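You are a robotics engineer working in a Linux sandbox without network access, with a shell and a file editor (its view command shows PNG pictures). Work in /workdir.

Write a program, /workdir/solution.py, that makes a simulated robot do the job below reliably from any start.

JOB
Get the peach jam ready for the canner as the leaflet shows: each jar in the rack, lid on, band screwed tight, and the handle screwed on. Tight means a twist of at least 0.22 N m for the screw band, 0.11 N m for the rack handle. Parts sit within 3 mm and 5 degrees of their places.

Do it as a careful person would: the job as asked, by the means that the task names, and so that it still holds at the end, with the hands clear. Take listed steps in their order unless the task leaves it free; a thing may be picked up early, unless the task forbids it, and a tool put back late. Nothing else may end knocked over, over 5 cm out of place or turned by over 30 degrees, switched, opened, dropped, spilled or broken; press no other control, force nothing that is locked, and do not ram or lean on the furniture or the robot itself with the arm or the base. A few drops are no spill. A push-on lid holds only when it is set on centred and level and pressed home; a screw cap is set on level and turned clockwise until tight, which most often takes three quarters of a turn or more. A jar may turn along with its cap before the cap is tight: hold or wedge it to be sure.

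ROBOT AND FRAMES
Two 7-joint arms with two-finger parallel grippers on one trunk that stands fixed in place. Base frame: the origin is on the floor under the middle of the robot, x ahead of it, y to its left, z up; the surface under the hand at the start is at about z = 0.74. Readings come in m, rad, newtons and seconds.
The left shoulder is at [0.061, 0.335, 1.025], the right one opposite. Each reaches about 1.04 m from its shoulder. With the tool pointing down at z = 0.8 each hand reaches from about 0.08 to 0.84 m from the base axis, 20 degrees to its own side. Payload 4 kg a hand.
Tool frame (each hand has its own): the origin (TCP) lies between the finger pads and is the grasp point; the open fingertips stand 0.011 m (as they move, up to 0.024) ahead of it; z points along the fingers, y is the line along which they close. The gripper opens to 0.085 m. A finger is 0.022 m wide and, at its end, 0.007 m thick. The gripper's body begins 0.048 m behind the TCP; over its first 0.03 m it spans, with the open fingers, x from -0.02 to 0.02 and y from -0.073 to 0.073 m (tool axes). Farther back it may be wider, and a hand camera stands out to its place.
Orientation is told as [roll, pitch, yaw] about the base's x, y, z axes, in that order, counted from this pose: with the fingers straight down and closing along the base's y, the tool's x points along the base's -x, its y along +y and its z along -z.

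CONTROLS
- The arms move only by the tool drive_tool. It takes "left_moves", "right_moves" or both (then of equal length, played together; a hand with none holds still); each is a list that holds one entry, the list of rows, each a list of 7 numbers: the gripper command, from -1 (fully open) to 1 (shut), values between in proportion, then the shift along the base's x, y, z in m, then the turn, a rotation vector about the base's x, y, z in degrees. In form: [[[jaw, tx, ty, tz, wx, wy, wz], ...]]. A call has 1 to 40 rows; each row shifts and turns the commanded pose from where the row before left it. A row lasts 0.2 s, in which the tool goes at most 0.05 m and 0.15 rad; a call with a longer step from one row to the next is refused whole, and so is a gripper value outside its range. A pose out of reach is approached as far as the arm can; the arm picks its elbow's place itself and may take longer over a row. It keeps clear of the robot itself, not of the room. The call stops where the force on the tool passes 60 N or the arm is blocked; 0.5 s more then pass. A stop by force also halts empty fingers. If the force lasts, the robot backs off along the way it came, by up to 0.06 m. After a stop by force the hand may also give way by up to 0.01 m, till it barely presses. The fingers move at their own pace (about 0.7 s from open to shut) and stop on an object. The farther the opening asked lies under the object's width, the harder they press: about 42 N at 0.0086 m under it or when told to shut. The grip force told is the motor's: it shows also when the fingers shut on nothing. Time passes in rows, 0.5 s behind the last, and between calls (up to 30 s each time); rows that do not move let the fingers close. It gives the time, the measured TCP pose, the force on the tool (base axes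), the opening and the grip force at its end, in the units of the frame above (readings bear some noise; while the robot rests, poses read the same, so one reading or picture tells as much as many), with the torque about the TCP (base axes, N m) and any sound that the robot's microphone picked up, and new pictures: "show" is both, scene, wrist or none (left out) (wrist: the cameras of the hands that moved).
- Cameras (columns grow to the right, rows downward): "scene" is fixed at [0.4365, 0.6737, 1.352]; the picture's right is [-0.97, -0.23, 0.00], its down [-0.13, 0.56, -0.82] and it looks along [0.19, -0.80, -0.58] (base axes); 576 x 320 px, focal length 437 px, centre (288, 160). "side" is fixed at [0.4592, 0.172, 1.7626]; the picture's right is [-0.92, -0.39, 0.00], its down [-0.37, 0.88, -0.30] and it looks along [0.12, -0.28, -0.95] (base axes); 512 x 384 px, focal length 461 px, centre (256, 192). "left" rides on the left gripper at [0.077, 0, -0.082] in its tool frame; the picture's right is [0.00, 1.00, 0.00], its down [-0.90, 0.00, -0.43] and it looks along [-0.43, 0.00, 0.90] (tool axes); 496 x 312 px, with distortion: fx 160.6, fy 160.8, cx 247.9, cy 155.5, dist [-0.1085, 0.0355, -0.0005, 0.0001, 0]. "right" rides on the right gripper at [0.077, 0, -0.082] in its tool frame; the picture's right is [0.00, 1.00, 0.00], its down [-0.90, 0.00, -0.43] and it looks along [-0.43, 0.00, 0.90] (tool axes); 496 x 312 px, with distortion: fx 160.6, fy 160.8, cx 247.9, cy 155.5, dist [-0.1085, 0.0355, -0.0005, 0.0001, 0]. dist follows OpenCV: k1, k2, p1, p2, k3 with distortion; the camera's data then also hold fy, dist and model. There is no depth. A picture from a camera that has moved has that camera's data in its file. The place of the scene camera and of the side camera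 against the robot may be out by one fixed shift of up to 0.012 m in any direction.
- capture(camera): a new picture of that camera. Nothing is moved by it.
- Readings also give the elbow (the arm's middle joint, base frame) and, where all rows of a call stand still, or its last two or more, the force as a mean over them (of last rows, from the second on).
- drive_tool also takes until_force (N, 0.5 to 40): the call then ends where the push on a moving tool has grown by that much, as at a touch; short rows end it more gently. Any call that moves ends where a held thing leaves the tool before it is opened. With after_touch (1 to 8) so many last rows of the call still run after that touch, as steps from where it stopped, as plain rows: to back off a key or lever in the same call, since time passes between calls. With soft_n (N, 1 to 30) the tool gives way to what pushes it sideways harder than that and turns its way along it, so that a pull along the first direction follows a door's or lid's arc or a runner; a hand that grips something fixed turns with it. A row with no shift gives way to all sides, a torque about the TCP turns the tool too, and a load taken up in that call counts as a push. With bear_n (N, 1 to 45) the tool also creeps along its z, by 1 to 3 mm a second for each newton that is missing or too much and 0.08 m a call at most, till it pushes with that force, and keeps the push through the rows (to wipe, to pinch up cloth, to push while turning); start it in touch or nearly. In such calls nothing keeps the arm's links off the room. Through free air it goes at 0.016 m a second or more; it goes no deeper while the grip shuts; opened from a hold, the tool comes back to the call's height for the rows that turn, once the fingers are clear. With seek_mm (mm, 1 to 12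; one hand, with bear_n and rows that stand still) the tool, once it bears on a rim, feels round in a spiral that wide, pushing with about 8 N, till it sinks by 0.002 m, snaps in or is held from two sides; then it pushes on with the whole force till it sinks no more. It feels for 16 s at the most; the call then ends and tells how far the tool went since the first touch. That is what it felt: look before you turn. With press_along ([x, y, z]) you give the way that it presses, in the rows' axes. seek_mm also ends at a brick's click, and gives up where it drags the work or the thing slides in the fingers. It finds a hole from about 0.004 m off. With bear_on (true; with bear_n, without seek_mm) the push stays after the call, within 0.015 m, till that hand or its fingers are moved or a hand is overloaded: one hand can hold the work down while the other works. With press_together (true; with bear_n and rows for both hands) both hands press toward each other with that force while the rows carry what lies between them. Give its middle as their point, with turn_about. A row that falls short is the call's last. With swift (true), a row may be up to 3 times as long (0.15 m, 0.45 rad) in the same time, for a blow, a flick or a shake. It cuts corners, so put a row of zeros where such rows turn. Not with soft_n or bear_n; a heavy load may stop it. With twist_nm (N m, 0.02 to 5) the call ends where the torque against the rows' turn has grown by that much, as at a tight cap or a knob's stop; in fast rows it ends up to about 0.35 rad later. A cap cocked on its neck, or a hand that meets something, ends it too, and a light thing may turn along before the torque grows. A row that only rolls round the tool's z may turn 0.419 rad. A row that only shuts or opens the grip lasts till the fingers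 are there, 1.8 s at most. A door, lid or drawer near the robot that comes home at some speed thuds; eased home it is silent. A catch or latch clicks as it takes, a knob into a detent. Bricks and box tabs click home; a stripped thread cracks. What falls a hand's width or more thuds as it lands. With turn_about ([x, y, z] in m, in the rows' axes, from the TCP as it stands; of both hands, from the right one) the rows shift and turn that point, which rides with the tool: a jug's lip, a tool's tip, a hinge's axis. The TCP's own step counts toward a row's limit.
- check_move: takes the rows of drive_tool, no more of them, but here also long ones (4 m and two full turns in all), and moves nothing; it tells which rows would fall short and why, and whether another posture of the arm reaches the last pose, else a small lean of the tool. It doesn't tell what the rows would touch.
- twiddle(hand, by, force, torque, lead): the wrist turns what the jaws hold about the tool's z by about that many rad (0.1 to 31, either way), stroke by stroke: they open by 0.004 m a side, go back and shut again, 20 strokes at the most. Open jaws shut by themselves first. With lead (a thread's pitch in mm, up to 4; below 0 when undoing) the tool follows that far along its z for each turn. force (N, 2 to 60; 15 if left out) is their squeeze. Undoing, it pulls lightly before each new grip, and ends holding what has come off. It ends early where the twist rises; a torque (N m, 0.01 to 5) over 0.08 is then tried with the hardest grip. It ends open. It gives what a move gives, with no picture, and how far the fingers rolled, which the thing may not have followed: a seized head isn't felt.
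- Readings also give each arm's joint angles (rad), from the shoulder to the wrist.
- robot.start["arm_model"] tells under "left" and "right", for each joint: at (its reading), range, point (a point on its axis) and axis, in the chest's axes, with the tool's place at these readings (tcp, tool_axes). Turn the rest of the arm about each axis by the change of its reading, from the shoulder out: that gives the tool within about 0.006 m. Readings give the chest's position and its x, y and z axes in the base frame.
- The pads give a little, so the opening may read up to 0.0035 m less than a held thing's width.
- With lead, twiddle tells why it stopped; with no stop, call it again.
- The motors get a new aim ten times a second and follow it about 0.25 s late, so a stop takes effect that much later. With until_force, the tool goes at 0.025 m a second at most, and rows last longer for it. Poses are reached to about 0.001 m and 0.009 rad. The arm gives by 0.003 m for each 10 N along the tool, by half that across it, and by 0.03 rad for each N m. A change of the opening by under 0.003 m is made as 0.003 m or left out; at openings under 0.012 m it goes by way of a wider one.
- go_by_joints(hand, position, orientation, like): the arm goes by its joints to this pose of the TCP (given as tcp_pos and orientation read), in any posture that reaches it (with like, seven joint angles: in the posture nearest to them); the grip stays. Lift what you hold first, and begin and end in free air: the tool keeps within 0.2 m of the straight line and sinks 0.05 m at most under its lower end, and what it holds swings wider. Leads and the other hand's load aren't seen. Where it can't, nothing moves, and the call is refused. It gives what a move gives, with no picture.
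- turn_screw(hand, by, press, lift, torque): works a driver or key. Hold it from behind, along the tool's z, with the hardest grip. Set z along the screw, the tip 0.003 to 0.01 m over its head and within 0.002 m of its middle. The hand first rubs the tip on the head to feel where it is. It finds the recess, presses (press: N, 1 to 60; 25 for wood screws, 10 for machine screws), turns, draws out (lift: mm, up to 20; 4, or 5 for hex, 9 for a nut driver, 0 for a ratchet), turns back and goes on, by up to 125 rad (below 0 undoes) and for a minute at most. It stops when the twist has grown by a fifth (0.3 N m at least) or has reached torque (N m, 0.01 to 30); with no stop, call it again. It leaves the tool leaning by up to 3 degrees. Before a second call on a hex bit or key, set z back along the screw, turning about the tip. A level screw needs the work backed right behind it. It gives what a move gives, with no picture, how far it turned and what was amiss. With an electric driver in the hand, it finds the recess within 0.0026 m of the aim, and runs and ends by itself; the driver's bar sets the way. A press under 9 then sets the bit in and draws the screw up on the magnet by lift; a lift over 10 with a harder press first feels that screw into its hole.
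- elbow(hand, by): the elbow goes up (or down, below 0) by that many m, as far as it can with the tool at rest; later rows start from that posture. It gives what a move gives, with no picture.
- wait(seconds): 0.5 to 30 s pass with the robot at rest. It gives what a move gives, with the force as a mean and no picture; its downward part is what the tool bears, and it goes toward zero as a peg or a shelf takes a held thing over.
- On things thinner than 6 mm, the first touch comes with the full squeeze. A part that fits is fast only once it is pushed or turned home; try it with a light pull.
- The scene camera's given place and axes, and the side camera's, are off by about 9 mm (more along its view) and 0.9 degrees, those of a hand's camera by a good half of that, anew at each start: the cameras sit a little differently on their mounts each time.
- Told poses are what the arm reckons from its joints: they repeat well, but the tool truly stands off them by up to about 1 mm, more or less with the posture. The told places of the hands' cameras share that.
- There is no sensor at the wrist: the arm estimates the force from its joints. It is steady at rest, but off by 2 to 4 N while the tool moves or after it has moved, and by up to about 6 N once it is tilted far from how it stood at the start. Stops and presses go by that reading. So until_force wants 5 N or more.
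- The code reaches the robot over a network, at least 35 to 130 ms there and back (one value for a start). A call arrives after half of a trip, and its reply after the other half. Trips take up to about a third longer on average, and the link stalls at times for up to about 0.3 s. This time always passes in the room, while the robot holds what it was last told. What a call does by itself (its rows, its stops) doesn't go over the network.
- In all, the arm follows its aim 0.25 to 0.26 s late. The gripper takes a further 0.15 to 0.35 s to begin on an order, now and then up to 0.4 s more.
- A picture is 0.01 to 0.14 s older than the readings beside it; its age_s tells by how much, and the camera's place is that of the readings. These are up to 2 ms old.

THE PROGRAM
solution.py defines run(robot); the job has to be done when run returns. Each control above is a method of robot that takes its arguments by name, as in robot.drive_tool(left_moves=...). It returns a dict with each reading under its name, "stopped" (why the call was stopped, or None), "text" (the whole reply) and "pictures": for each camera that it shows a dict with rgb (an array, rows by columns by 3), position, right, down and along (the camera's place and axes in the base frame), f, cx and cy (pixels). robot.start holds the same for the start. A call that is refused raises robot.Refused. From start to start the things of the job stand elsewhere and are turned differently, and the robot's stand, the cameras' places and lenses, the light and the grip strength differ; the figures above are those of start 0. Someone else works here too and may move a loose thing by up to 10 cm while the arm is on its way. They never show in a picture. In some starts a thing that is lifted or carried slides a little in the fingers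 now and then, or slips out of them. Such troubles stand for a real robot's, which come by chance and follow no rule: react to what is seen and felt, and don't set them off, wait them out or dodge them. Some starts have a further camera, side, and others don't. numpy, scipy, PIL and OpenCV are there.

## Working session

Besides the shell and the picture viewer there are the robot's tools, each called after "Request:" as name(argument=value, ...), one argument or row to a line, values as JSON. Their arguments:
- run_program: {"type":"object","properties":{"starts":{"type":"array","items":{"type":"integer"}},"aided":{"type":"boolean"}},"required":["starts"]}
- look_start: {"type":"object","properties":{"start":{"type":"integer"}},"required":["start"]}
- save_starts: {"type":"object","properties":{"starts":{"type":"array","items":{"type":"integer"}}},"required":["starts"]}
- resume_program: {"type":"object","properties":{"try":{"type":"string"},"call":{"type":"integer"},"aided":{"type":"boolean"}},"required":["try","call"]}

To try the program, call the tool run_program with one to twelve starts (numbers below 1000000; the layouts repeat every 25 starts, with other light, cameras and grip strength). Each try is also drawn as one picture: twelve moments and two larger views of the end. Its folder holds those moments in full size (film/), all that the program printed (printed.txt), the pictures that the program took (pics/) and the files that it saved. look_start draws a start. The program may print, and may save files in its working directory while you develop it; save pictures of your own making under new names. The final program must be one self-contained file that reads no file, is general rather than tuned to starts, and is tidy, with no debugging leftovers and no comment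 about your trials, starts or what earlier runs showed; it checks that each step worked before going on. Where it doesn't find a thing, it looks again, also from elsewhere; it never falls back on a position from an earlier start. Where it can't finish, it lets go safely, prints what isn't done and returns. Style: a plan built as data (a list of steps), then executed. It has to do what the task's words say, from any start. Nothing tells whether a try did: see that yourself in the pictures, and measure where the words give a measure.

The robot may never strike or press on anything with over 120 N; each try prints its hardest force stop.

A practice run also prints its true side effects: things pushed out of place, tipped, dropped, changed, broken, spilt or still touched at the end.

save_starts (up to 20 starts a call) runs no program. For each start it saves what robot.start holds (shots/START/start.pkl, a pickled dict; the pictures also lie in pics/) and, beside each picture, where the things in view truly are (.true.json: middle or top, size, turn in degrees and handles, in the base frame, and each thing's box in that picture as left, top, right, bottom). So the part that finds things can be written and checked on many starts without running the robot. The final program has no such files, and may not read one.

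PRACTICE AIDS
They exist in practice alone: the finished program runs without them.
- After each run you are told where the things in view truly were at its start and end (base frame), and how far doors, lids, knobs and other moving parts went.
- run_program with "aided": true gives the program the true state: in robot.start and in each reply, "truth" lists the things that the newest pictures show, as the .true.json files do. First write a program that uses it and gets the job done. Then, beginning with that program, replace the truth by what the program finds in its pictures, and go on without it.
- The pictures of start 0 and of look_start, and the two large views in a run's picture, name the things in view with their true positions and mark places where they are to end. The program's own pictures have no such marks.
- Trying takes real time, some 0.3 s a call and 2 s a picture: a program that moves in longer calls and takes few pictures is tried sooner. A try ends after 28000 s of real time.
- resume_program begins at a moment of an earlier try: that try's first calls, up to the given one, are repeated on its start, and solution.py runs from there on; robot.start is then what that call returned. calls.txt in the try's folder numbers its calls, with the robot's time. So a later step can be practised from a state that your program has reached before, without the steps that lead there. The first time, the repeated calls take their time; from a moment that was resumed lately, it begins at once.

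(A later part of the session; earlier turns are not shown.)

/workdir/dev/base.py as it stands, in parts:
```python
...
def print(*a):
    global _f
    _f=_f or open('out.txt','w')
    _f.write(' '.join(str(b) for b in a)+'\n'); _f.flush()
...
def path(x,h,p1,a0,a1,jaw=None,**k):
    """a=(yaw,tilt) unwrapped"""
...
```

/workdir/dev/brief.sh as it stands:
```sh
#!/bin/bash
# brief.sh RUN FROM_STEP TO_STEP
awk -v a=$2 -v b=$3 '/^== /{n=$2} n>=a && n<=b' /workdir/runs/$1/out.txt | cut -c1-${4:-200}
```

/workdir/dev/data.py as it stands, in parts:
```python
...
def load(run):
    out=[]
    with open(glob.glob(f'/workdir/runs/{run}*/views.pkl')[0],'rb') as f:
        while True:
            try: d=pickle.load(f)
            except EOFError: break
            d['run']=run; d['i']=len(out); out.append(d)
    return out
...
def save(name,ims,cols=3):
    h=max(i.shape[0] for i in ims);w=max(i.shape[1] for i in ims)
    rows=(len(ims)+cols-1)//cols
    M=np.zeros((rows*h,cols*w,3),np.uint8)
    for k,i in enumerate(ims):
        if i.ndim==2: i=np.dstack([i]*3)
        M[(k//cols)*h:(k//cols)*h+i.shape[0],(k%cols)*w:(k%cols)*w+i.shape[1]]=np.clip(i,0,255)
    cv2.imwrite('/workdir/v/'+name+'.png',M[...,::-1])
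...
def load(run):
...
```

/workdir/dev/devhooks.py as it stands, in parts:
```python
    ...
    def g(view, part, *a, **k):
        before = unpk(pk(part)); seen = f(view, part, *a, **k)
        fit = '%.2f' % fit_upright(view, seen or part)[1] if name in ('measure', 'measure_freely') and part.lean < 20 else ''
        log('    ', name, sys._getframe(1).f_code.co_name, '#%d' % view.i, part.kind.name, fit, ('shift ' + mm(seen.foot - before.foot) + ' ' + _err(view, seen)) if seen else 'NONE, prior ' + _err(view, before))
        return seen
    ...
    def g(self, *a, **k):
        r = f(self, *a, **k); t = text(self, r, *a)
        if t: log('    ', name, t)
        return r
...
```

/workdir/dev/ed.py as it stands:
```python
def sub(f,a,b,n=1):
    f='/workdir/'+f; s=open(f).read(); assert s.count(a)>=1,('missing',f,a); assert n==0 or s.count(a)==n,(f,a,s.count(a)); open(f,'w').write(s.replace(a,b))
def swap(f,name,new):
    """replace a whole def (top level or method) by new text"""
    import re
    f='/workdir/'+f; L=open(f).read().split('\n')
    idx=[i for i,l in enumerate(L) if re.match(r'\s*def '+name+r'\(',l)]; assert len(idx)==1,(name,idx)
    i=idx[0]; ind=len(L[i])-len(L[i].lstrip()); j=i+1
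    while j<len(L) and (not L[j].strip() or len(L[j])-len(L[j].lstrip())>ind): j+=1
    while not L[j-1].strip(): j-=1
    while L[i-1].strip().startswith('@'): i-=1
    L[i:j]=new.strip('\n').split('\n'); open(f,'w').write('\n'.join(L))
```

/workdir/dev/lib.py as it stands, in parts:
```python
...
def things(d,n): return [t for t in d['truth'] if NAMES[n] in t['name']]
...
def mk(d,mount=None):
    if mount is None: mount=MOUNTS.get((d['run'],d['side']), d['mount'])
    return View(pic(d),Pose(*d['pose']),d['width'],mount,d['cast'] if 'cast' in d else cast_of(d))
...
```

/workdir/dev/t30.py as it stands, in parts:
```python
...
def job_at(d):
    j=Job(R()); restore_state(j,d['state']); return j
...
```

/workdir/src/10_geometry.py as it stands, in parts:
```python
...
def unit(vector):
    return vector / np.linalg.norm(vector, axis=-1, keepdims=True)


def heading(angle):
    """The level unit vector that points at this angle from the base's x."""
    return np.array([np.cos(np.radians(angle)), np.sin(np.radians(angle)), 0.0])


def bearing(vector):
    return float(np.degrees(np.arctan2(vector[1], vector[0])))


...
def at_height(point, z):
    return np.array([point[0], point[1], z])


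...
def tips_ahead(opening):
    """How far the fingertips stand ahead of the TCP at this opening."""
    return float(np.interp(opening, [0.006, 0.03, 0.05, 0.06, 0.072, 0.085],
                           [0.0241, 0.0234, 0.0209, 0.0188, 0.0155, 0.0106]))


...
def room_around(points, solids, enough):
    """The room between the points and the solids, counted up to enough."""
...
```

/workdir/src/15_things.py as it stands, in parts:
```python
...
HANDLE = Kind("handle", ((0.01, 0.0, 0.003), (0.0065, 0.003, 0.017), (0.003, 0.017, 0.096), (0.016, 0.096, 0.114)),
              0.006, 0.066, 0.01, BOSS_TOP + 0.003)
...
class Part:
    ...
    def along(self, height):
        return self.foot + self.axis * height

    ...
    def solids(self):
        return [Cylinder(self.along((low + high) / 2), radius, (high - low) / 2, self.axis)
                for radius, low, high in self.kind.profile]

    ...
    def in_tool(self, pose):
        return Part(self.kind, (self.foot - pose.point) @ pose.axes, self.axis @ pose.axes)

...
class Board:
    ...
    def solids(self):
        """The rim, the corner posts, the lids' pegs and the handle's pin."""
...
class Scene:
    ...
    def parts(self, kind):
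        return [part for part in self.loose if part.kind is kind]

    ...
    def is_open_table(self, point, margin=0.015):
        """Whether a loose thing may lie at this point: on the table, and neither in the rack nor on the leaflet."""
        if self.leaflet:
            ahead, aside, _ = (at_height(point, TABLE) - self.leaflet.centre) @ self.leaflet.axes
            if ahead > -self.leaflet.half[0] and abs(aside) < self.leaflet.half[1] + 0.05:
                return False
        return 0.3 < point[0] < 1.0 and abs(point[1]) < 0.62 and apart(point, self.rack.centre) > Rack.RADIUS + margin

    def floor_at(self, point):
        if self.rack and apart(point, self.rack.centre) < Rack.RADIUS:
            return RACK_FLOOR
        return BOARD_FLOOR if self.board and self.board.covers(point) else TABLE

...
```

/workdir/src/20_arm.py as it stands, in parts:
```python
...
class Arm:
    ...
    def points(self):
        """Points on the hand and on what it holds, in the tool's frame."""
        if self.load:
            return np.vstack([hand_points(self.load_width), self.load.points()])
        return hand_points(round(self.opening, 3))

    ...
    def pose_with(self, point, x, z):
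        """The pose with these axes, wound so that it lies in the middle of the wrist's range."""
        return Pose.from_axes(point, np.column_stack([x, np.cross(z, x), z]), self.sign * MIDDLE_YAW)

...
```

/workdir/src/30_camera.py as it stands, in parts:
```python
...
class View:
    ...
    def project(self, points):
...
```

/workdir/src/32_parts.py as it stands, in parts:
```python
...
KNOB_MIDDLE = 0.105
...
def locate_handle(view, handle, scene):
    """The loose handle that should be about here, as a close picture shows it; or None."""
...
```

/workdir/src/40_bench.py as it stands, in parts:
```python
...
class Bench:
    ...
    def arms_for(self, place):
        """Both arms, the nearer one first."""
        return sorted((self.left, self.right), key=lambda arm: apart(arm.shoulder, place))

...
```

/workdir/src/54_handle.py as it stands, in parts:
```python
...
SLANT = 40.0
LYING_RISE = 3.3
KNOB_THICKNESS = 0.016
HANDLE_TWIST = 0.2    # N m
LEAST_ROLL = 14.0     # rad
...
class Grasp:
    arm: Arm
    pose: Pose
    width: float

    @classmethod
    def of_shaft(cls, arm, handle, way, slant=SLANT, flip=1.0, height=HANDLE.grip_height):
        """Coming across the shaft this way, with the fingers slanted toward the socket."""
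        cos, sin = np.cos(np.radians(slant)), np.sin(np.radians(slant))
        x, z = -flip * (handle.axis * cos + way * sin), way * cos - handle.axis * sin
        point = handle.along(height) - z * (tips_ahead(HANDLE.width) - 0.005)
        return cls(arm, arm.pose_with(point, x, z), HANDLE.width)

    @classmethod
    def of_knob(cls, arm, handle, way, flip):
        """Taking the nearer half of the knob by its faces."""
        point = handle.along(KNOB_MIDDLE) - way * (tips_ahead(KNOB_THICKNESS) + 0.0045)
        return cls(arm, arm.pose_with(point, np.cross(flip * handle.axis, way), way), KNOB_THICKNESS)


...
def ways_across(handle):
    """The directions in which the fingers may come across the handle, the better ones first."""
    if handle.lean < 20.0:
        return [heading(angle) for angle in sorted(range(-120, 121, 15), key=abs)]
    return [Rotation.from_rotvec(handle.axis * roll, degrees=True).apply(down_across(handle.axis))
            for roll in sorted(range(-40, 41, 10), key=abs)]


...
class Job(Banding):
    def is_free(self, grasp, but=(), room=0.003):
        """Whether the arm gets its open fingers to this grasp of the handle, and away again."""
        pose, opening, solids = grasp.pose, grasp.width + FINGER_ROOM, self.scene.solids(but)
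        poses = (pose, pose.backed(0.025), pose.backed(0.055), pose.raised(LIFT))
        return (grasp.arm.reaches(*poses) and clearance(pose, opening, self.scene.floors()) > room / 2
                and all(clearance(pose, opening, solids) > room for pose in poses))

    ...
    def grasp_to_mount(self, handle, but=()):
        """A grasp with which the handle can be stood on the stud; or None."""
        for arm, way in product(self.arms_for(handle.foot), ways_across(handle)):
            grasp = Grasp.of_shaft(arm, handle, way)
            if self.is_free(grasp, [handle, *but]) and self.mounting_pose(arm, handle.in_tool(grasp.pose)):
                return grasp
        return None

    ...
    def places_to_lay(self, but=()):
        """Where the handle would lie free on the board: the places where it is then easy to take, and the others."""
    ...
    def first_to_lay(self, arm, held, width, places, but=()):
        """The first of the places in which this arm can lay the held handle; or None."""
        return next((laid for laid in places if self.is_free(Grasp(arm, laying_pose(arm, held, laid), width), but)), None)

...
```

Request:
run_program(
  starts=[111,131,23,102,107,16,0,20],
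  aided=true,
)

```text
start 111: the program ran to its end; ended at 548 s after 315 calls; force stops 0; side effects: none; picture: runs/033_start111/film.png
truly, at the start (base frame, m): small canning rack middle [0.716, 0.145, 0.757], turned -94.0 degrees; little peach jam jar middle [0.683, 0.449, 0.775], turned -85.0 degrees; flat canning lid middle [0.587, -0.022, 0.763], turned -90.0 degrees; little peach jam jar middle [0.691, 0.358, 0.775], turned -85.0 degrees; flat canning lid middle [0.587, -0.1, 0.763], turned -90.0 degrees; little peach jam jar middle [0.593, 0.441, 0.775], turned -85.0 degrees; flat canning lid middle [0.665, -0.022, 0.763], turned -90.0 degrees; little peach jam jar middle [0.601, 0.35, 0.775], turned -85.0 degrees; flat canning lid middle [0.665, -0.1, 0.763], turned -90.0 degrees; screw band middle [0.498, -0.169, 0.747], turned 68.0 degrees; screw band middle [0.665, -0.178, 0.755], turned -90.0 degrees; screw band middle [0.743, -0.022, 0.755], turned -90.0 degrees; screw band middle [0.743, -0.1, 0.755], turned -90.0 degrees; rack handle middle [0.742, -0.199, 0.757], turned -126.0 degrees; blue enamel jar tray middle [0.642, 0.4, 0.745], turned -85.0 degrees; lid drying board middle [0.665, -0.1, 0.753], turned -90.0 degrees
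truly, at the end (base frame, m): small canning rack middle [0.681, 0.145, 0.757], turned -90.0 degrees; little peach jam jar middle [0.64, 0.186, 0.78], turned -95.0 degrees; flat canning lid middle [0.587, -0.022, 0.763], turned -90.0 degrees; little peach jam jar middle [0.64, 0.102, 0.78], turned -95.0 degrees; flat canning lid middle [0.587, -0.1, 0.763], turned -90.0 degrees; little peach jam jar middle [0.723, 0.187, 0.78], turned -85.0 degrees; flat canning lid middle [0.665, -0.022, 0.763], turned -90.0 degrees; little peach jam jar middle [0.723, 0.102, 0.78], turned -155.0 degrees; flat canning lid middle [0.665, -0.1, 0.763], turned -90.0 degrees; screw band middle [0.498, -0.169, 0.747], turned 68.0 degrees; screw band middle [0.665, -0.178, 0.755], turned -90.0 degrees; screw band middle [0.743, -0.022, 0.755], turned -90.0 degrees; screw band middle [0.743, -0.1, 0.755], turned -90.0 degrees; rack handle middle [0.742, -0.199, 0.757], turned -126.0 degrees; lid drying board middle [0.665, -0.1, 0.753], turned -90.0 degrees; blue enamel jar tray middle [0.642, 0.4, 0.745], turned -85.0 degrees
Trouble in 'lay the handle ready': no hand gets at the handle.
Trouble in 'lay the handle ready': no hand gets at the handle.
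Trouble in 'lay the handle ready': no hand gets at the handle.
Trouble in 'lay the handle ready': no hand gets at the handle.
Trouble in 'lay the handle ready': no hand gets at the handle.
Trouble in 'lay the handle ready': no hand gets at the handle.
Trouble in 'lay the handle ready': no hand gets at the handle.

start 131: the program ran to its end; ended at 463 s after 223 calls; force stops 0; side effects: none; picture: runs/033_start131/film.png
truly, at the start (base frame, m): small canning rack middle [0.719, 0.029, 0.757], turned -87.0 degrees; little peach jam jar middle [0.696, 0.292, 0.775], turned -93.0 degrees; flat canning lid middle [0.587, -0.172, 0.763], turned -90.0 degrees; little peach jam jar middle [0.691, 0.201, 0.775], turned -93.0 degrees; flat canning lid middle [0.587, -0.25, 0.763], turned -90.0 degrees; little peach jam jar middle [0.606, 0.297, 0.775], turned -93.0 degrees; flat canning lid middle [0.665, -0.172, 0.763], turned -90.0 degrees; little peach jam jar middle [0.6, 0.207, 0.775], turned -93.0 degrees; flat canning lid middle [0.665, -0.25, 0.763], turned -90.0 degrees; screw band middle [0.51, -0.287, 0.747], turned 114.0 degrees; screw band middle [0.739, -0.34, 0.755], turned -116.0 degrees; screw band middle [0.743, -0.172, 0.755], turned -90.0 degrees; screw band middle [0.743, -0.25, 0.755], turned -90.0 degrees; rack handle middle [0.888, -0.328, 0.753], turned 144.0 degrees; lid drying board middle [0.665, -0.25, 0.753], turned -90.0 degrees; blue enamel jar tray middle [0.648, 0.249, 0.745], turned -93.0 degrees
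truly, at the end (base frame, m): small canning rack middle [0.686, 0.028, 0.757], turned -91.0 degrees; little peach jam jar middle [0.643, -0.014, 0.78], turned -108.0 degrees; flat canning lid middle [0.585, -0.173, 0.763], turned -91.0 degrees; little peach jam jar middle [0.645, 0.07, 0.78], turned -98.0 degrees; flat canning lid middle [0.583, -0.251, 0.763], turned -91.0 degrees; little peach jam jar middle [0.728, -0.015, 0.78], turned -108.0 degrees; flat canning lid middle [0.663, -0.174, 0.763], turned -91.0 degrees; little peach jam jar middle [0.729, 0.069, 0.78], turned -98.0 degrees; flat canning lid middle [0.661, -0.252, 0.763], turned -91.0 degrees; screw band middle [0.506, -0.287, 0.747], turned 114.0 degrees; screw band middle [0.719, -0.345, 0.755], turned -96.0 degrees; screw band middle [0.741, -0.176, 0.755], turned -91.0 degrees; screw band middle [0.739, -0.254, 0.755], turned -91.0 degrees; rack handle middle [0.686, 0.028, 0.818], turned -171.0 degrees; water bottle middle [0.65, 0.71, 0.906], turned 90.0 degrees; pill dish middle [0.37, 0.73, 0.81], turned 0.0 degrees
Trouble in 'lay the handle ready': the handle has slipped from the right hand.
The jars are ready for the canner.

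start 23: the program ran to its end; ended at 538 s after 323 calls; force stops 0; side effects: none; picture: runs/033_start23/film.png
truly, at the start (base frame, m): small canning rack middle [0.67, 0.061, 0.757], turned -81.0 degrees; little peach jam jar middle [0.65, 0.345, 0.775], turned -90.0 degrees; flat canning lid middle [0.537, -0.122, 0.763], turned -90.0 degrees; little peach jam jar middle [0.65, 0.255, 0.775], turned -90.0 degrees; flat canning lid middle [0.537, -0.2, 0.763], turned -90.0 degrees; little peach jam jar middle [0.56, 0.345, 0.775], turned -90.0 degrees; flat canning lid middle [0.615, -0.122, 0.763], turned -90.0 degrees; little peach jam jar middle [0.56, 0.255, 0.775], turned -90.0 degrees; flat canning lid middle [0.615, -0.2, 0.763], turned -90.0 degrees; screw band middle [0.547, -0.374, 0.747], turned 138.0 degrees; screw band middle [0.615, -0.278, 0.755], turned -90.0 degrees; screw band middle [0.697, -0.109, 0.755], turned -104.0 degrees; screw band middle [0.693, -0.2, 0.755], turned -90.0 degrees; rack handle middle [0.759, -0.293, 0.757], turned -51.0 degrees; lid drying board middle [0.615, -0.2, 0.753], turned -90.0 degrees; blue enamel jar tray middle [0.605, 0.3, 0.745], turned -90.0 degrees
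truly, at the end (base frame, m): small canning rack middle [0.635, 0.06, 0.757], turned -78.0 degrees; little peach jam jar middle [0.584, 0.092, 0.78], turned -100.0 degrees; flat canning lid middle [0.537, -0.122, 0.763], turned -90.0 degrees; little peach jam jar middle [0.603, 0.009, 0.78], turned -90.0 degrees; flat canning lid middle [0.537, -0.2, 0.763], turned -90.0 degrees; little peach jam jar middle [0.668, 0.109, 0.78], turned -90.0 degrees; flat canning lid middle [0.615, -0.122, 0.763], turned -90.0 degrees; little peach jam jar middle [0.685, 0.027, 0.78], turned -160.0 degrees; flat canning lid middle [0.615, -0.2, 0.763], turned -90.0 degrees; screw band middle [0.547, -0.374, 0.747], turned 138.0 degrees; screw band middle [0.615, -0.278, 0.755], turned -90.0 degrees; screw band middle [0.697, -0.109, 0.755], turned -104.0 degrees; screw band middle [0.693, -0.2, 0.755], turned -90.0 degrees; rack handle middle [0.759, -0.293, 0.757], turned -51.0 degrees; lid drying board middle [0.615, -0.2, 0.753], turned -90.0 degrees; blue enamel jar tray middle [0.605, 0.3, 0.745], turned -90.0 degrees
Trouble in 'lay the handle ready': no hand gets at the handle.
Trouble in 'lay the handle ready': no hand gets at the handle.
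Trouble in 'lay the handle ready': no hand gets at the handle.
Trouble in 'lay the handle ready': no hand gets at the handle.
Trouble in 'lay the handle ready': no hand gets at the handle.
Trouble in 'lay the handle ready': no hand gets at the handle.
Trouble in 'lay the handle ready': no hand gets at the handle.

start 102: the program ran to its end; ended at 531 s after 312 calls; force stops 0; side effects: none; picture: runs/033_start102/film.png
truly, at the start (base frame, m): small canning rack middle [0.723, 0.071, 0.757], turned -91.0 degrees; little peach jam jar middle [0.69, 0.345, 0.775], turned -91.0 degrees; flat canning lid middle [0.587, -0.122, 0.763], turned -90.0 degrees; little peach jam jar middle [0.688, 0.254, 0.775], turned -91.0 degrees; flat canning lid middle [0.587, -0.2, 0.763], turned -90.0 degrees; little peach jam jar middle [0.6, 0.347, 0.775], turned -91.0 degrees; flat canning lid middle [0.665, -0.122, 0.763], turned -90.0 degrees; little peach jam jar middle [0.598, 0.256, 0.775], turned -91.0 degrees; flat canning lid middle [0.665, -0.2, 0.763], turned -90.0 degrees; screw band middle [0.511, -0.31, 0.747], turned -128.0 degrees; screw band middle [0.665, -0.278, 0.755], turned -90.0 degrees; screw band middle [0.743, -0.122, 0.755], turned -90.0 degrees; screw band middle [0.743, -0.2, 0.755], turned -90.0 degrees; rack handle middle [0.811, -0.276, 0.758], turned -103.0 degrees; blue enamel jar tray middle [0.644, 0.301, 0.745], turned -91.0 degrees; lid drying board middle [0.665, -0.2, 0.753], turned -90.0 degrees
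truly, at the end (base frame, m): small canning rack middle [0.687, 0.07, 0.757], turned -88.0 degrees; little peach jam jar middle [0.647, 0.026, 0.78], turned -85.0 degrees; flat canning lid middle [0.587, -0.122, 0.763], turned -90.0 degrees; little peach jam jar middle [0.644, 0.11, 0.78], turned -61.0 degrees; flat canning lid middle [0.587, -0.2, 0.763], turned -90.0 degrees; little peach jam jar middle [0.731, 0.029, 0.78], turned -71.0 degrees; flat canning lid middle [0.665, -0.122, 0.763], turned -90.0 degrees; little peach jam jar middle [0.727, 0.113, 0.78], turned -152.0 degrees; flat canning lid middle [0.665, -0.2, 0.763], turned -90.0 degrees; screw band middle [0.511, -0.31, 0.747], turned -128.0 degrees; screw band middle [0.665, -0.278, 0.755], turned -90.0 degrees; screw band middle [0.743, -0.122, 0.755], turned -90.0 degrees; screw band middle [0.743, -0.2, 0.755], turned -90.0 degrees; rack handle middle [0.811, -0.276, 0.758], turned -103.0 degrees; lid drying board middle [0.665, -0.2, 0.753], turned -90.0 degrees; blue enamel jar tray middle [0.644, 0.301, 0.745], turned -91.0 degrees
Trouble in 'lay the handle ready': no hand gets at the handle.
Trouble in 'lay the handle ready': no hand gets at the handle.
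Trouble in 'lay the handle ready': no hand gets at the handle.
Trouble in 'lay the handle ready': no hand gets at the handle.
Trouble in 'lay the handle ready': no hand gets at the handle.
Trouble in 'lay the handle ready': no hand gets at the handle.
Trouble in 'lay the handle ready': no hand gets at the handle.

start 107: the program ran to its end; ended at 668 s after 363 calls; force stops 0; side effects: none; picture: runs/033_start107/film.png
truly, at the start (base frame, m): small canning rack middle [0.623, 0.023, 0.757], turned -95.0 degrees; little peach jam jar middle [0.6, 0.295, 0.775], turned -90.0 degrees; flat canning lid middle [0.487, -0.172, 0.763], turned -90.0 degrees; little peach jam jar middle [0.6, 0.205, 0.775], turned -90.0 degrees; flat canning lid middle [0.487, -0.25, 0.763], turned -90.0 degrees; little peach jam jar middle [0.51, 0.295, 0.775], turned -90.0 degrees; flat canning lid middle [0.565, -0.172, 0.763], turned -90.0 degrees; little peach jam jar middle [0.51, 0.205, 0.775], turned -90.0 degrees; flat canning lid middle [0.565, -0.25, 0.763], turned -90.0 degrees; screw band middle [0.665, -0.408, 0.747], turned -77.0 degrees; screw band middle [0.545, -0.341, 0.755], turned -72.0 degrees; screw band middle [0.643, -0.172, 0.755], turned -90.0 degrees; screw band middle [0.643, -0.25, 0.755], turned -90.0 degrees; rack handle middle [0.711, -0.272, 0.758], turned 46.0 degrees; lid drying board middle [0.565, -0.25, 0.753], turned -90.0 degrees; blue enamel jar tray middle [0.555, 0.25, 0.745], turned -90.0 degrees
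truly, at the end (base frame, m): small canning rack middle [0.623, 0.023, 0.757], turned -94.0 degrees; little peach jam jar middle [0.578, -0.016, 0.78], turned -60.0 degrees; flat canning lid middle [0.487, -0.172, 0.763], turned -90.0 degrees; little peach jam jar middle [0.585, 0.068, 0.78], turned -91.0 degrees; flat canning lid middle [0.487, -0.25, 0.763], turned -90.0 degrees; little peach jam jar middle [0.662, -0.022, 0.78], turned -30.0 degrees; flat canning lid middle [0.565, -0.172, 0.763], turned -90.0 degrees; little peach jam jar middle [0.668, 0.061, 0.78], turned -90.0 degrees; flat canning lid middle [0.565, -0.25, 0.763], turned -90.0 degrees; screw band middle [0.665, -0.408, 0.747], turned -77.0 degrees; screw band middle [0.545, -0.341, 0.755], turned -72.0 degrees; screw band middle [0.643, -0.172, 0.755], turned -90.0 degrees; screw band middle [0.643, -0.25, 0.755], turned -90.0 degrees; rack handle middle [0.711, -0.272, 0.758], turned 46.0 degrees; lid drying board middle [0.565, -0.25, 0.753], turned -90.0 degrees; lid middle [0.55, 0.71, 1.01], turned 90.0 degrees
Trouble in 'lay the handle ready': no hand gets at the handle.
Trouble in 'lay the handle ready': no hand gets at the handle.
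Trouble in 'screw the handle on': no hand gets at the handle.
Trouble in 'screw the handle on': no hand gets at the handle.
Trouble in 'screw the handle on': no hand gets at the handle.
Trouble in 'screw the handle on': no hand gets at the handle.
Trouble in 'screw the handle on': no hand gets at the handle.

start 16: the program ran to its end; ended at 383 s after 188 calls; force stops 0; side effects: none; picture: runs/033_start16/film.png
truly, at the start (base frame, m): small canning rack middle [0.664, 0.126, 0.757], turned -96.0 degrees; little peach jam jar middle [0.65, 0.395, 0.775], turned -90.0 degrees; flat canning lid middle [0.537, -0.072, 0.763], turned -90.0 degrees; little peach jam jar middle [0.65, 0.305, 0.775], turned -90.0 degrees; flat canning lid middle [0.537, -0.15, 0.763], turned -90.0 degrees; little peach jam jar middle [0.56, 0.395, 0.775], turned -90.0 degrees; flat canning lid middle [0.615, -0.072, 0.763], turned -90.0 degrees; little peach jam jar middle [0.56, 0.305, 0.775], turned -90.0 degrees; flat canning lid middle [0.615, -0.15, 0.763], turned -90.0 degrees; screw band middle [0.56, -0.333, 0.747], turned -81.0 degrees; screw band middle [0.781, -0.231, 0.747], turned -160.0 degrees; screw band middle [0.693, -0.072, 0.755], turned -90.0 degrees; screw band middle [0.693, -0.15, 0.755], turned -90.0 degrees; rack handle middle [0.693, -0.228, 0.805], turned -90.0 degrees; lid drying board middle [0.615, -0.15, 0.753], turned -90.0 degrees; blue enamel jar tray middle [0.605, 0.35, 0.745], turned -90.0 degrees
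truly, at the end (base frame, m): small canning rack middle [0.632, 0.125, 0.757], turned -96.0 degrees; little peach jam jar middle [0.585, 0.088, 0.78], turned -93.0 degrees; flat canning lid middle [0.537, -0.072, 0.763], turned -90.0 degrees; little peach jam jar middle [0.596, 0.171, 0.78], turned -93.0 degrees; flat canning lid middle [0.537, -0.15, 0.763], turned -90.0 degrees; little peach jam jar middle [0.67, 0.078, 0.78], turned -93.0 degrees; flat canning lid middle [0.615, -0.072, 0.763], turned -90.0 degrees; little peach jam jar middle [0.68, 0.162, 0.78], turned -93.0 degrees; flat canning lid middle [0.615, -0.15, 0.763], turned -90.0 degrees; screw band middle [0.56, -0.333, 0.747], turned -81.0 degrees; screw band middle [0.781, -0.231, 0.747], turned -160.0 degrees; screw band middle [0.693, -0.072, 0.755], turned -90.0 degrees; screw band middle [0.693, -0.15, 0.755], turned -90.0 degrees; rack handle middle [0.632, 0.125, 0.818], turned -105.0 degrees; blue enamel jar tray middle [0.605, 0.35, 0.745], turned -90.0 degrees; lid middle [0.6, 0.81, 1.01], turned 90.0 degrees
The jars are ready for the canner.

start 0: the program ran to its end; ended at 645 s after 353 calls; force stops 0; side effects: none; picture: runs/033_start0/film.png
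truly, at the start (base frame, m): small canning rack middle [0.716, -0.019, 0.757], turned -89.0 degrees; little peach jam jar middle [0.691, 0.24, 0.775], turned -90.0 degrees; flat canning lid middle [0.609, -0.21, 0.763], turned -96.0 degrees; little peach jam jar middle [0.69, 0.149, 0.775], turned -90.0 degrees; flat canning lid middle [0.601, -0.287, 0.763], turned -96.0 degrees; little peach jam jar middle [0.6, 0.24, 0.775], turned -90.0 degrees; flat canning lid middle [0.686, -0.218, 0.763], turned -96.0 degrees; little peach jam jar middle [0.6, 0.149, 0.775], turned -90.0 degrees; flat canning lid middle [0.678, -0.295, 0.763], turned -96.0 degrees; screw band middle [0.503, -0.353, 0.747], turned -112.0 degrees; screw band middle [0.681, -0.378, 0.755], turned -138.0 degrees; screw band middle [0.764, -0.226, 0.755], turned -96.0 degrees; screw band middle [0.756, -0.304, 0.755], turned -96.0 degrees; rack handle middle [0.874, -0.391, 0.753], turned 172.0 degrees; blue enamel jar tray middle [0.645, 0.195, 0.745], turned -90.0 degrees; lid drying board middle [0.678, -0.296, 0.753], turned -96.0 degrees
truly, at the end (base frame, m): small canning rack middle [0.682, -0.021, 0.757], turned -90.0 degrees; little peach jam jar middle [0.64, -0.063, 0.78], turned -160.0 degrees; flat canning lid middle [0.609, -0.21, 0.763], turned -96.0 degrees; little peach jam jar middle [0.64, 0.021, 0.78], turned -90.0 degrees; flat canning lid middle [0.601, -0.287, 0.763], turned -96.0 degrees; little peach jam jar middle [0.724, -0.064, 0.78], turned -130.0 degrees; flat canning lid middle [0.686, -0.218, 0.763], turned -96.0 degrees; little peach jam jar middle [0.724, 0.021, 0.78], turned -89.0 degrees; flat canning lid middle [0.678, -0.295, 0.763], turned -96.0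 degrees; screw band middle [0.503, -0.353, 0.747], turned -112.0 degrees; screw band middle [0.681, -0.378, 0.755], turned -138.0 degrees; screw band middle [0.764, -0.226, 0.755], turned -96.0 degrees; screw band middle [0.756, -0.304, 0.755], turned -96.0 degrees; rack handle middle [0.874, -0.391, 0.753], turned 172.0 degrees; lid drying board middle [0.678, -0.296, 0.753], turned -96.0 degrees; water bottle middle [0.65, 0.66, 0.906], turned 90.0 degrees
Trouble in 'lay the handle ready': no hand gets at the handle.
Trouble in 'lay the handle ready': no hand gets at the handle.
Trouble in 'lay the handle ready': no hand gets at the handle.
Trouble in 'lay the handle ready': no hand gets at the handle.
Trouble in 'lay the handle ready': no hand gets at the handle.
Trouble in 'lay the handle ready': no hand gets at the handle.
Trouble in 'lay the handle ready': no hand gets at the handle.

start 20: the program ran to its end; ended at 591 s after 324 calls; force stops 0; side effects: none; picture: runs/033_start20/film.png
truly, at the start (base frame, m): small canning rack middle [0.694, 0.035, 0.757], turned -89.0 degrees; little peach jam jar middle [0.7, 0.295, 0.775], turned -90.0 degrees; flat canning lid middle [0.587, -0.172, 0.763], turned -90.0 degrees; little peach jam jar middle [0.7, 0.205, 0.775], turned -90.0 degrees; flat canning lid middle [0.587, -0.25, 0.763], turned -90.0 degrees; little peach jam jar middle [0.61, 0.295, 0.775], turned -90.0 degrees; flat canning lid middle [0.665, -0.172, 0.763], turned -90.0 degrees; little peach jam jar middle [0.61, 0.205, 0.775], turned -90.0 degrees; flat canning lid middle [0.665, -0.25, 0.763], turned -90.0 degrees; screw band middle [0.618, -0.433, 0.747], turned 147.0 degrees; screw band middle [0.665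, -0.328, 0.755], turned -90.0 degrees; screw band middle [0.743, -0.172, 0.755], turned -90.0 degrees; screw band middle [0.83, -0.262, 0.747], turned 103.0 degrees; rack handle middle [0.673, -0.113, 0.758], turned -169.0 degrees; blue enamel jar tray middle [0.655, 0.25, 0.745], turned -90.0 degrees; lid drying board middle [0.665, -0.25, 0.753], turned -90.0 degrees
truly, at the end (base frame, m): small canning rack middle [0.659, 0.034, 0.757], turned -87.0 degrees; little peach jam jar middle [0.619, -0.012, 0.78], turned -90.0 degrees; flat canning lid middle [0.587, -0.172, 0.763], turned -90.0 degrees; little peach jam jar middle [0.615, 0.073, 0.78], turned -80.0 degrees; flat canning lid middle [0.587, -0.25, 0.763], turned -90.0 degrees; little peach jam jar middle [0.704, -0.006, 0.78], turned -80.0 degrees; flat canning lid middle [0.665, -0.172, 0.763], turned -90.0 degrees; little peach jam jar middle [0.698, 0.079, 0.78], turned -120.0 degrees; flat canning lid middle [0.665, -0.25, 0.763], turned -90.0 degrees; screw band middle [0.618, -0.433, 0.747], turned 147.0 degrees; screw band middle [0.665, -0.328, 0.755], turned -90.0 degrees; screw band middle [0.743, -0.172, 0.755], turned -90.0 degrees; screw band middle [0.83, -0.262, 0.747], turned 103.0 degrees; rack handle middle [0.673, -0.113, 0.758], turned -169.0 degrees; lid drying board middle [0.665, -0.25, 0.753], turned -90.0 degrees; water bottle middle [0.65, 0.71, 0.906], turned 90.0 degrees
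Trouble in 'lay the handle ready': no hand gets at the handle.
Trouble in 'lay the handle ready': no hand gets at the handle.
Trouble in 'lay the handle ready': no hand gets at the handle.
Trouble in 'lay the handle ready': no hand gets at the handle.
Trouble in 'lay the handle ready': no hand gets at the handle.
Trouble in 'lay the handle ready': no hand gets at the handle.
Trouble in 'lay the handle ready': no hand gets at the handle.
```

```bash
cd /workdir && for r in 033_start131 033_start16; do echo $r; dev/brief.sh $r 23 28 220; done; diff -rq src src_bak32
```

```text
033_start131
== 23 lay the handle ready call 149 t 222.6 cpu 32
     locate_handle see_handle #42 handle  shift [-1.0 -0.2 -0.1] err [-0.4 0.2 0.3] lean 87/87
     take right [919.9 -281.0 750.0] [-215.  -20.    4.] w 0.0148
   ! 160 stopped in row 10 (right hand): the held thing left the tool; the commanded pose is now the measured one
TROUBLE call 160 the handle has slipped from the right hand [('ready_handle', 1997), ('lay_handle_down', 1979), ('travel', 1307), ('check_load', 546)]
     right t 244.0 [ 0.5901 -0.3301  0.8161] [-270.1   -0.2    3. ] F [ 0.1 -0.1  0.2] T [ 0.07 -0.08  0.  ] w 0.0056 0.1 j [ 0.4  0.9  0.7  1.5 -0.6  1.1 -1.1]
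     measure review #44 jar 0.81 shift [-0.5 -1.3 0.0] err [-0.1 -0.3 0.0] lean 0/0
     measure review #44 lid 0.44 NONE, prior err [-16.6 158.1 48.0] lean 0/0
     measure review #45 jar 0.68 shift [-1.3 -2.0 0.0] err [-1.0 -0.9 0.0] lean 0/0
     measure review #45 lid 0.47 NONE, prior err [-16.6 158.1 48.0] lean 0/0
     review ['jar'] []
     survey board [ 0.6612 -0.2525  0.753 ] leaflet True missing [0, 0, 0, 0] b[506.6 -286.8] h[691.9 -329.9] b[718.4 -345.0] b[739.6 -253.6] b[741.1 -175.7] l[582.6 -251.5] l[585.4 -172.4] l[662.2 -173.0] l[662.5 -253.8
     locate_handle see_handle #51 handle  shift [-1.4 -1.2 0.1] err [-0.3 -0.5 -0.7] lean 87/87
== 28 screw the handle on call 185 t 294.8 cpu 43
     locate_handle see_handle #53 handle  shift [0.1 -0.3 -0.1] err [-0.2 -1.0 -0.8] lean 87/87
     take right [690.7 -331.5 758.0] [-181.  -37.    0.] w 0.0067
     feel feel_for_stud short [-3.3] right [-30.  50.   0.] F [ 2.4  0.5 -0.7] w 0.0067
     press {} foot [4.4 5.9 -3.3] F [-1.  -0.2  7. ] [-30.  51.   0.]
     feel feel_for_stud short [-0.9] right [-30.  50.  -0.] F [ 0.5 -0.3 -2.5] w 0.0067
     press {} foot [0.9 -0.5 -11.1] F [-1.8 -1.7  7.3] [-30.  50.   0.]
     rack #54 shift [2.3 0.5] -0.0 err [1.4 0.1]
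     measure screw_handle #54 handle 0.71 shift [-0.7 -0.8 0.0] err [0.8 -0.7 0.0] lean 0/0
   ! 216 fingers rolled: 7.994
   ! 217 fingers rolled: 7.994
   ! 218 fingers rolled: 2.635
   ! 218 stopped: the twist at the wrist rose to the torque asked for
     turn_knob True [('g rack', [0.686, 0.028, 0.757], -91.0), ('handle', [0.686, 0.028, 0.818], -171.0)]
033_start16
== 23 lay the handle ready call 143 t 212.8 cpu 34
     measure locate_handle #42 handle 0.97 shift [-0.3 -0.0 0.0] err [-0.2 0.2 0.0] lean 0/0
     locate_handle see_handle #42 handle  shift [-0.3 -0.0 0.0] err [-0.2 0.2 0.0] lean 0/0
== 28 screw the handle on call 146 t 219.4 cpu 34
     rack #43 shift [-0.8 1.3] 0.4 err [-0.4 0.7]
     measure locate_handle #44 handle 0.97 shift [-0.3 0.4 0.0] err [-0.5 0.5 0.0] lean 0/0
     locate_handle see_handle #44 handle  shift [-0.3 0.4 0.0] err [-0.5 0.5 0.0] lean 0/0
     take right [692.5 -227.5 748.0] [-15.  50.   0.] w 0.0068
     exact feel_for_stud right [0.4 0.4 0.1]0.3 [0.9 -0.3 -0.6]0.4 [-1.2 -0.3 0.4]0.2 [0.8 -0.1 -0.2]0.5 j [1.  1.2 0.1 0.7 0.9 1.3 1.3]
     feel feel_for_stud short [-1.1] right [-30.  50.   0.] F [-0.3  0.9 -1.3] w 0.0068
     press {} foot [3.0 6.1 -1.2] F [-3.3  0.1  7.8] [-30.  50.  -0.]
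     feel feel_for_stud short [-7.7] right [-30.  50.   0.] F [-1.1  1.4 -1.6] w 0.0068
     press {} foot [0.3 0.2 -9.0] F [-4.1 -1.1  7.7] [-30.  50.   0.]
     measure screw_handle #45 handle 0.83 shift [-0.0 -0.4 0.0] err [0.3 -0.4 0.0] lean 0/0
   ! 181 fingers rolled: 7.994
   ! 182 fingers rolled: 7.994
   ! 183 fingers rolled: 2.129
   ! 183 stopped: the twist at the wrist rose to the torque asked for
     turn_knob True [('g rack', [0.632, 0.125, 0.757], -96.0), ('handle', [0.632, 0.125, 0.818], -105.0)]
Files src/10_geometry.py and src_bak32/10_geometry.py differ
Files src/32_parts.py and src_bak32/32_parts.py differ
Files src/50_steps.py and src_bak32/50_steps.py differ
Files src/54_handle.py and src_bak32/54_handle.py differ
```

```bash
cd /workdir && grep -E "take (left|right) .* w 0.01" runs/02[5-9]_*/out.txt runs/03*/out.txt | cut -c1-150; for r in runs/02[7-9]_* runs/032_*; do echo $(basename $r) $(dev/brief.sh $(basename $r) 23 23 200 2>/dev/null | grep -E "take|TROUBLE" | cut -c1-75 | tr '\n' '|'); done | sort -t t -k3 -n | cut -c1-220
cd dev && cat > t45.py <<'E'
from lib import *
ims=[]
for run,i in (('033_start131',42),('032_start111',109),('032_start111',118),('033_start131',53)):
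    d=load(run)[i]; v=mk(d,d['mount']); t=things(d,'handle')[0]
    c=v.project(np.array(t['centre'])).round().astype(int); half=75;k=4
    ims.append(cv2.warpAffine(v.rgb,np.array([[k,0,-(c[0]-half)*k],[0,k,-(c[1]-half)*k]],float),(2*half*k,)*2,flags=cv2.INTER_CUBIC).clip(0,255).astype(np.uint8))
save('a',ims,2)
E
python3 t45.py
```

```text
runs/027_start17/out.txt:     take right [763.2 -466.5 749.9] [-178.    0.   -8.] w 0.0163
runs/027_start5/out.txt:     take right [652.6 -376.5 757.9] [-72.   0.  -1.] w 0.0159
runs/027_start9/out.txt:     take right [811.3 -293.6 750.3] [-297.    0.    8.] w 0.0199
runs/032_start110/out.txt:     take right [785.4 -140.1 758.0] [-147.  -20.   -1.] w 0.016
runs/032_start111/out.txt:     take right [775.0 -152.5 757.7] [-217.   -0.   -1.] w 0.0159
runs/032_start131/out.txt:     take right [919.9 -281.4 750.0] [-214.  -20.    3.] w 0.0151
runs/033_start131/out.txt:     take right [919.9 -281.0 750.0] [-215.  -20.    4.] w 0.0148
029_start1
027_start4 take right [813.6 -263.0 750.2] [-159. -12. -0.] w 0.0068|
027_start5 take right [652.6 -376.5 757.9] [-72. 0. -1.] w 0.0159|TROUBLE call 470 the handle has slipped from the right hand [('ready_handle| take right [599.7 -283.2 758.0] [-47. 3. 0.] w 0.0068|
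029_start5 take right [655.8 -375.0 758.0] [-162. 1. 0.] w 0.0068|
027_start6 take right [921.5 -280.2 750.0] [-213. -30. 3.] w 0.0201|
027_start8 take right [594.6 -297.8 750.2] [-290. 7. 0.] w 0.0068|
027_start9 take right [811.3 -293.6 750.3] [-297. 0. 8.] w 0.0199|
027_start11
029_start11
027_start12
029_start12 take right [544.4 -398.5 757.8] [-187. -3. 10.] w 0.0068|
027_start14 take right [820.5 -307.6 749.8] [-271. 3. -10.] w 0.0067|
029_start15 take right [821.4 -466.9 749.8] [-277. 3. -10.] w 0.0067|
027_start16
028_start16
029_start16
027_start17 take right [763.2 -466.5 749.9] [-178. 0. -8.] w 0.0163|
029_start18
029_start19
027_start20 take right [630.0 -74.7 750.2] [-41. 8. -0.] w 0.0068|
027_start21 take right [703.4 -63.6 749.9] [-79. 3. -0.] w 0.0067|
032_start23 take right [728.1 -246.1 758.0] [-50. -1. 0.] w 0.0067|
032_start24 take right [840.2 -230.9 750.0] [-106. 3. 10.] w 0.0066|
032_start102 take right [859.4 -304.1 749.7] [-211. -12. 0.] w 0.0071|TROUBLE call 476 the handle has slipped from the right hand [('ready_handle| take right [861.6 -336.4 749.6] [-200. -12. -0.] w 0.0069|
032_start103 take right [704.8 -289.0 749.8] [-291. 3. 0.] w 0.0069|
032_start107 take right [748.7 -230.0 750.2] [-138. -12. 0.] w 0.0068|
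032_start110 take right [785.4 -140.1 758.0] [-147. -20. -1.] w 0.016|
032_start111 take right [775.0 -152.5 757.7] [-217. -0. -1.] w 0.0159|TROUBLE call 484 the handle has slipped from the right hand [('ready_handle|
032_start113 take right [780.3 -174.9 758.0] [-303. 19. 0.] w 0.0068|
032_start125 take right [890.8 -335.1 750.0] [-105. 4. 20.] w 0.0068|
032_start131 take right [919.9 -281.4 750.0] [-214. -20. 3.] w 0.0151|TROUBLE call 499 the handle has slipped from the right hand [('ready_handle|
032_start145 take right [634.1 -78.9 749.8] [-41. 8. 0.] w 0.0067|
032_start147 take right [687.4 -15.4 749.9] [ 5. 23. 0.] w 0.0068|
```

View /workdir/v/a.png

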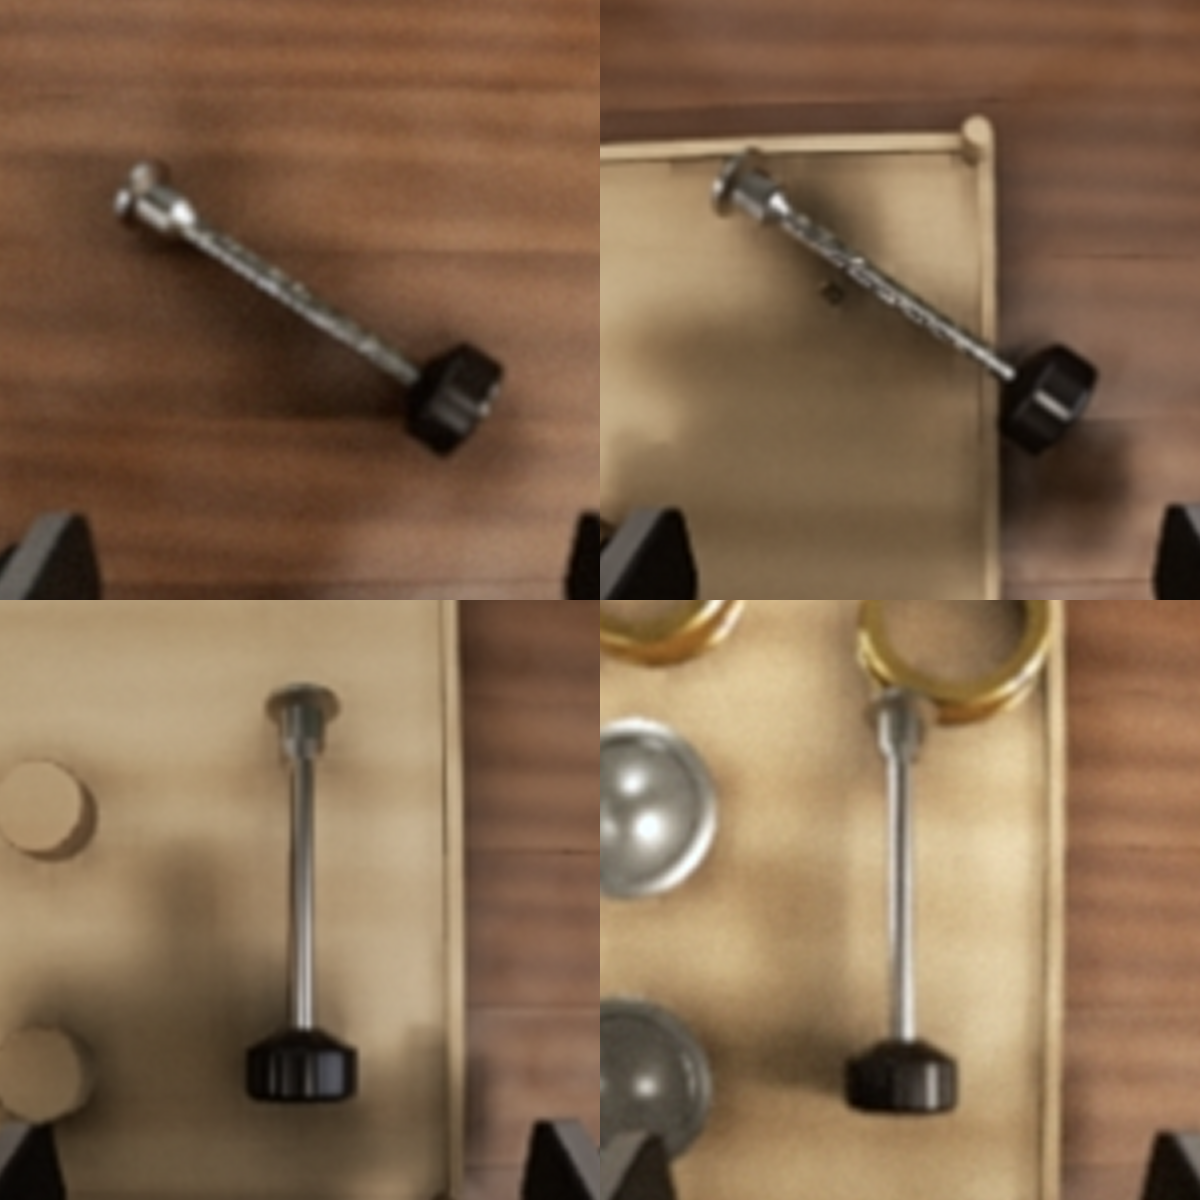

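```bash
cd /workdir && cp -r src src_bak33 && python3 - <<'E'
import sys; sys.path.insert(0,'dev')
from ed import *
swap('src/54_handle.py','of_shaft','''
    @classmethod
    def of(cls, arm, handle, way, slant=SLANT, flip=1.0, height=HANDLE.grip_height):
        """Coming across the handle this way and so far from its foot, with the fingers slanted toward the socket."""
        width = KNOB_WIDTH if height >= KNOB_MIDDLE else HANDLE.width
        cos, sin = np.cos(np.radians(slant)), np.sin(np.radians(slant))
        x, z = -flip * (handle.axis * cos + way * sin), way * cos - handle.axis * sin
        point = handle.along(height) - z * (tips_ahead(width) - 0.005)
        return cls(arm, arm.pose_with(point, x, z), width)
''')
sub('src/54_handle.py','Grasp.of_shaft(','Grasp.of(',0)
sub('src/54_handle.py','KNOB_THICKNESS = 0.016','KNOB_THICKNESS = 0.016\nKNOB_WIDTH = 0.031')
E
cd dev && cat > t46.py <<'E'
from t30 import *
import sys
def feasible(j,handle):
    handy,others=j.places_to_lay([handle]); places=handy+others
    comings=list(product(ways_across(handle),j.arms_for(handle.foot),(1.,-1.)))
    sets=dict(shaft=[Grasp.of(a,handle,w,s,f,h) for (w,a,f),s,h in product(comings,(0,20,-20,40,-40),(0.062,0.048,0.034))],
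      shaft2=[Grasp.of(a,handle,w,s,f,h) for (w,a,f),s,h in product(comings,(0,10,-10,20,-20,30,-30,40,-40),(0.076,0.062,0.048,0.034))],
      rim=[Grasp.of(a,handle,w,s,f,0.106) for (w,a,f),s in product(comings,(0,15,-15,30,-30,45,-45))],
      face=[Grasp.of_knob(a,handle,w,f) for w,a,f in comings])
    out={}
    for k,G in sets.items():
        if k!='shaft' and out['shaft']==5: continue
        out[k]=0
        for room in (5,2):
            if any(j.is_free(g,[handle],room/1e3) and j.first_to_lay(g.arm,handle.in_tool(g.pose),g.width,places,[handle]) for g in G): out[k]=room; break
    return out
for run in ['032_start110','032_start111','032_start131','032_start125','027_start17','027_start9','029_start5']:
    D=load(run); k=[d['i'] for d in D if 'see_handle' in d['tag']][0]; d=D[k]
    j=job_at(d); h=j.scene.parts(HANDLE)[0]; v=mk(d,d['mount']); s=locate_handle(v,h,j.scene)
    if s: h.foot,h.axis=s.foot,s.axis
    t=time.time(); print(run,h.foot,h.axis,feasible(j,h),round(time.time()-t),flush=True)
E
time python3 t46.py
```

```text
032_start110 [ 0.7854 -0.1401  0.758 ] [ 0.5371 -0.8433 -0.0189] {'shaft': 0, 'shaft2': 5, 'rim': 5, 'face': 5} 1
032_start111 [ 0.775  -0.1525  0.7577] [-0.5936 -0.8046 -0.0169] {'shaft': 0, 'shaft2': 0, 'rim': 2, 'face': 5} 2
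032_start131 [ 0.9199 -0.2814  0.75  ] [-0.5685 -0.8207  0.0571] {'shaft': 0, 'shaft2': 5, 'rim': 5, 'face': 5} 1
032_start125 [ 0.8908 -0.3351  0.75  ] [-0.2807 -0.9581  0.0566] {'shaft': 2, 'shaft2': 5, 'rim': 2, 'face': 5} 1
027_start17 [ 0.7632 -0.4665  0.75  ] [-0.0417  0.9902  0.1334] {'shaft': 2, 'shaft2': 2, 'rim': 5, 'face': 5} 2
027_start9 [ 0.7078 -0.241   0.7579] [ 0.8887 -0.4582 -0.0191] {'shaft': 0, 'shaft2': 0, 'rim': 5, 'face': 0} 2
029_start5 [ 0.6558 -0.3827  0.7579] [ 0.9445  0.328  -0.0186] {'shaft': 5} 1
real	0m14.800s
user	0m14.593s
sys	0m0.207s
```

```bash
cd /workdir/dev && sed -i '/^for run in/,$d' t46.py && cat >> t46.py <<'E'
import collections
rng=np.random.default_rng(0); C=collections.Counter()
for run in ['032_start110','032_start111','032_start131','032_start125','032_start145','032_start24','032_start147','032_start102']:
    D=load(run); d=[d for d in D if 'see_handle' in d['tag']][0]
    j=job_at(d); h=j.scene.parts(HANDLE)[0]; c0=h.along(0.057); n=0
    while n<22:
        c=c0+rng.uniform(0.02,0.1)*heading(rng.uniform(0,360)); a=heading(bearing(h.axis)+rng.uniform(-40,40))
        f=c-a*0.057; k=c+a*0.048
        f=at_height(f,j.scene.floor_at(f)+0.01); k=at_height(k,j.scene.floor_at(k)+0.016)
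        h.foot,h.axis=f,unit(k-f)
        if room_around(h.points(),j.scene.solids([h]),0.002)<-0.0005 or not j.scene.is_open_table(k) or not j.scene.is_open_table(f): continue
        n+=1; r=feasible(j,h)
        key='shaft' if r['shaft']==5 else 'shaft2' if r['shaft2']==5 else 'rim' if r['rim']==5 else 'tight' if max(r['shaft2'],r['rim']) else 'face' if r['face'] else 'none'
        C[key]+=1
        if key in('face','none'): print(run,key,h.along(0.057).round(3),round(bearing(h.axis)),flush=True)
print(C)
E
time python3 t46.py
```

```text
032_start110 face [ 0.807 -0.118  0.753] -94
032_start110 face [ 0.903 -0.17   0.753] -79
032_start131 face [ 0.923 -0.336  0.753] -86
032_start131 face [ 0.912 -0.382  0.753] -78
032_start131 face [ 0.951 -0.365  0.753] -113
032_start131 face [ 0.944 -0.291  0.753] -85
032_start131 face [ 0.913 -0.385  0.753] -66
032_start131 face [ 0.912 -0.354  0.753] -80
032_start125 face [ 0.926 -0.393  0.753] -105
032_start125 face [ 0.899 -0.328  0.753] -95
032_start125 face [ 0.943 -0.352  0.753] -104
032_start24 face [ 0.898 -0.241  0.753] -93
032_start147 none [0.774 0.047 0.753] 43
Counter({'shaft': 87, 'shaft2': 39, 'rim': 22, 'tight': 15, 'face': 12, 'none': 1})
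real	3m30.482s
user	3m28.254s
sys	0m0.172s
```

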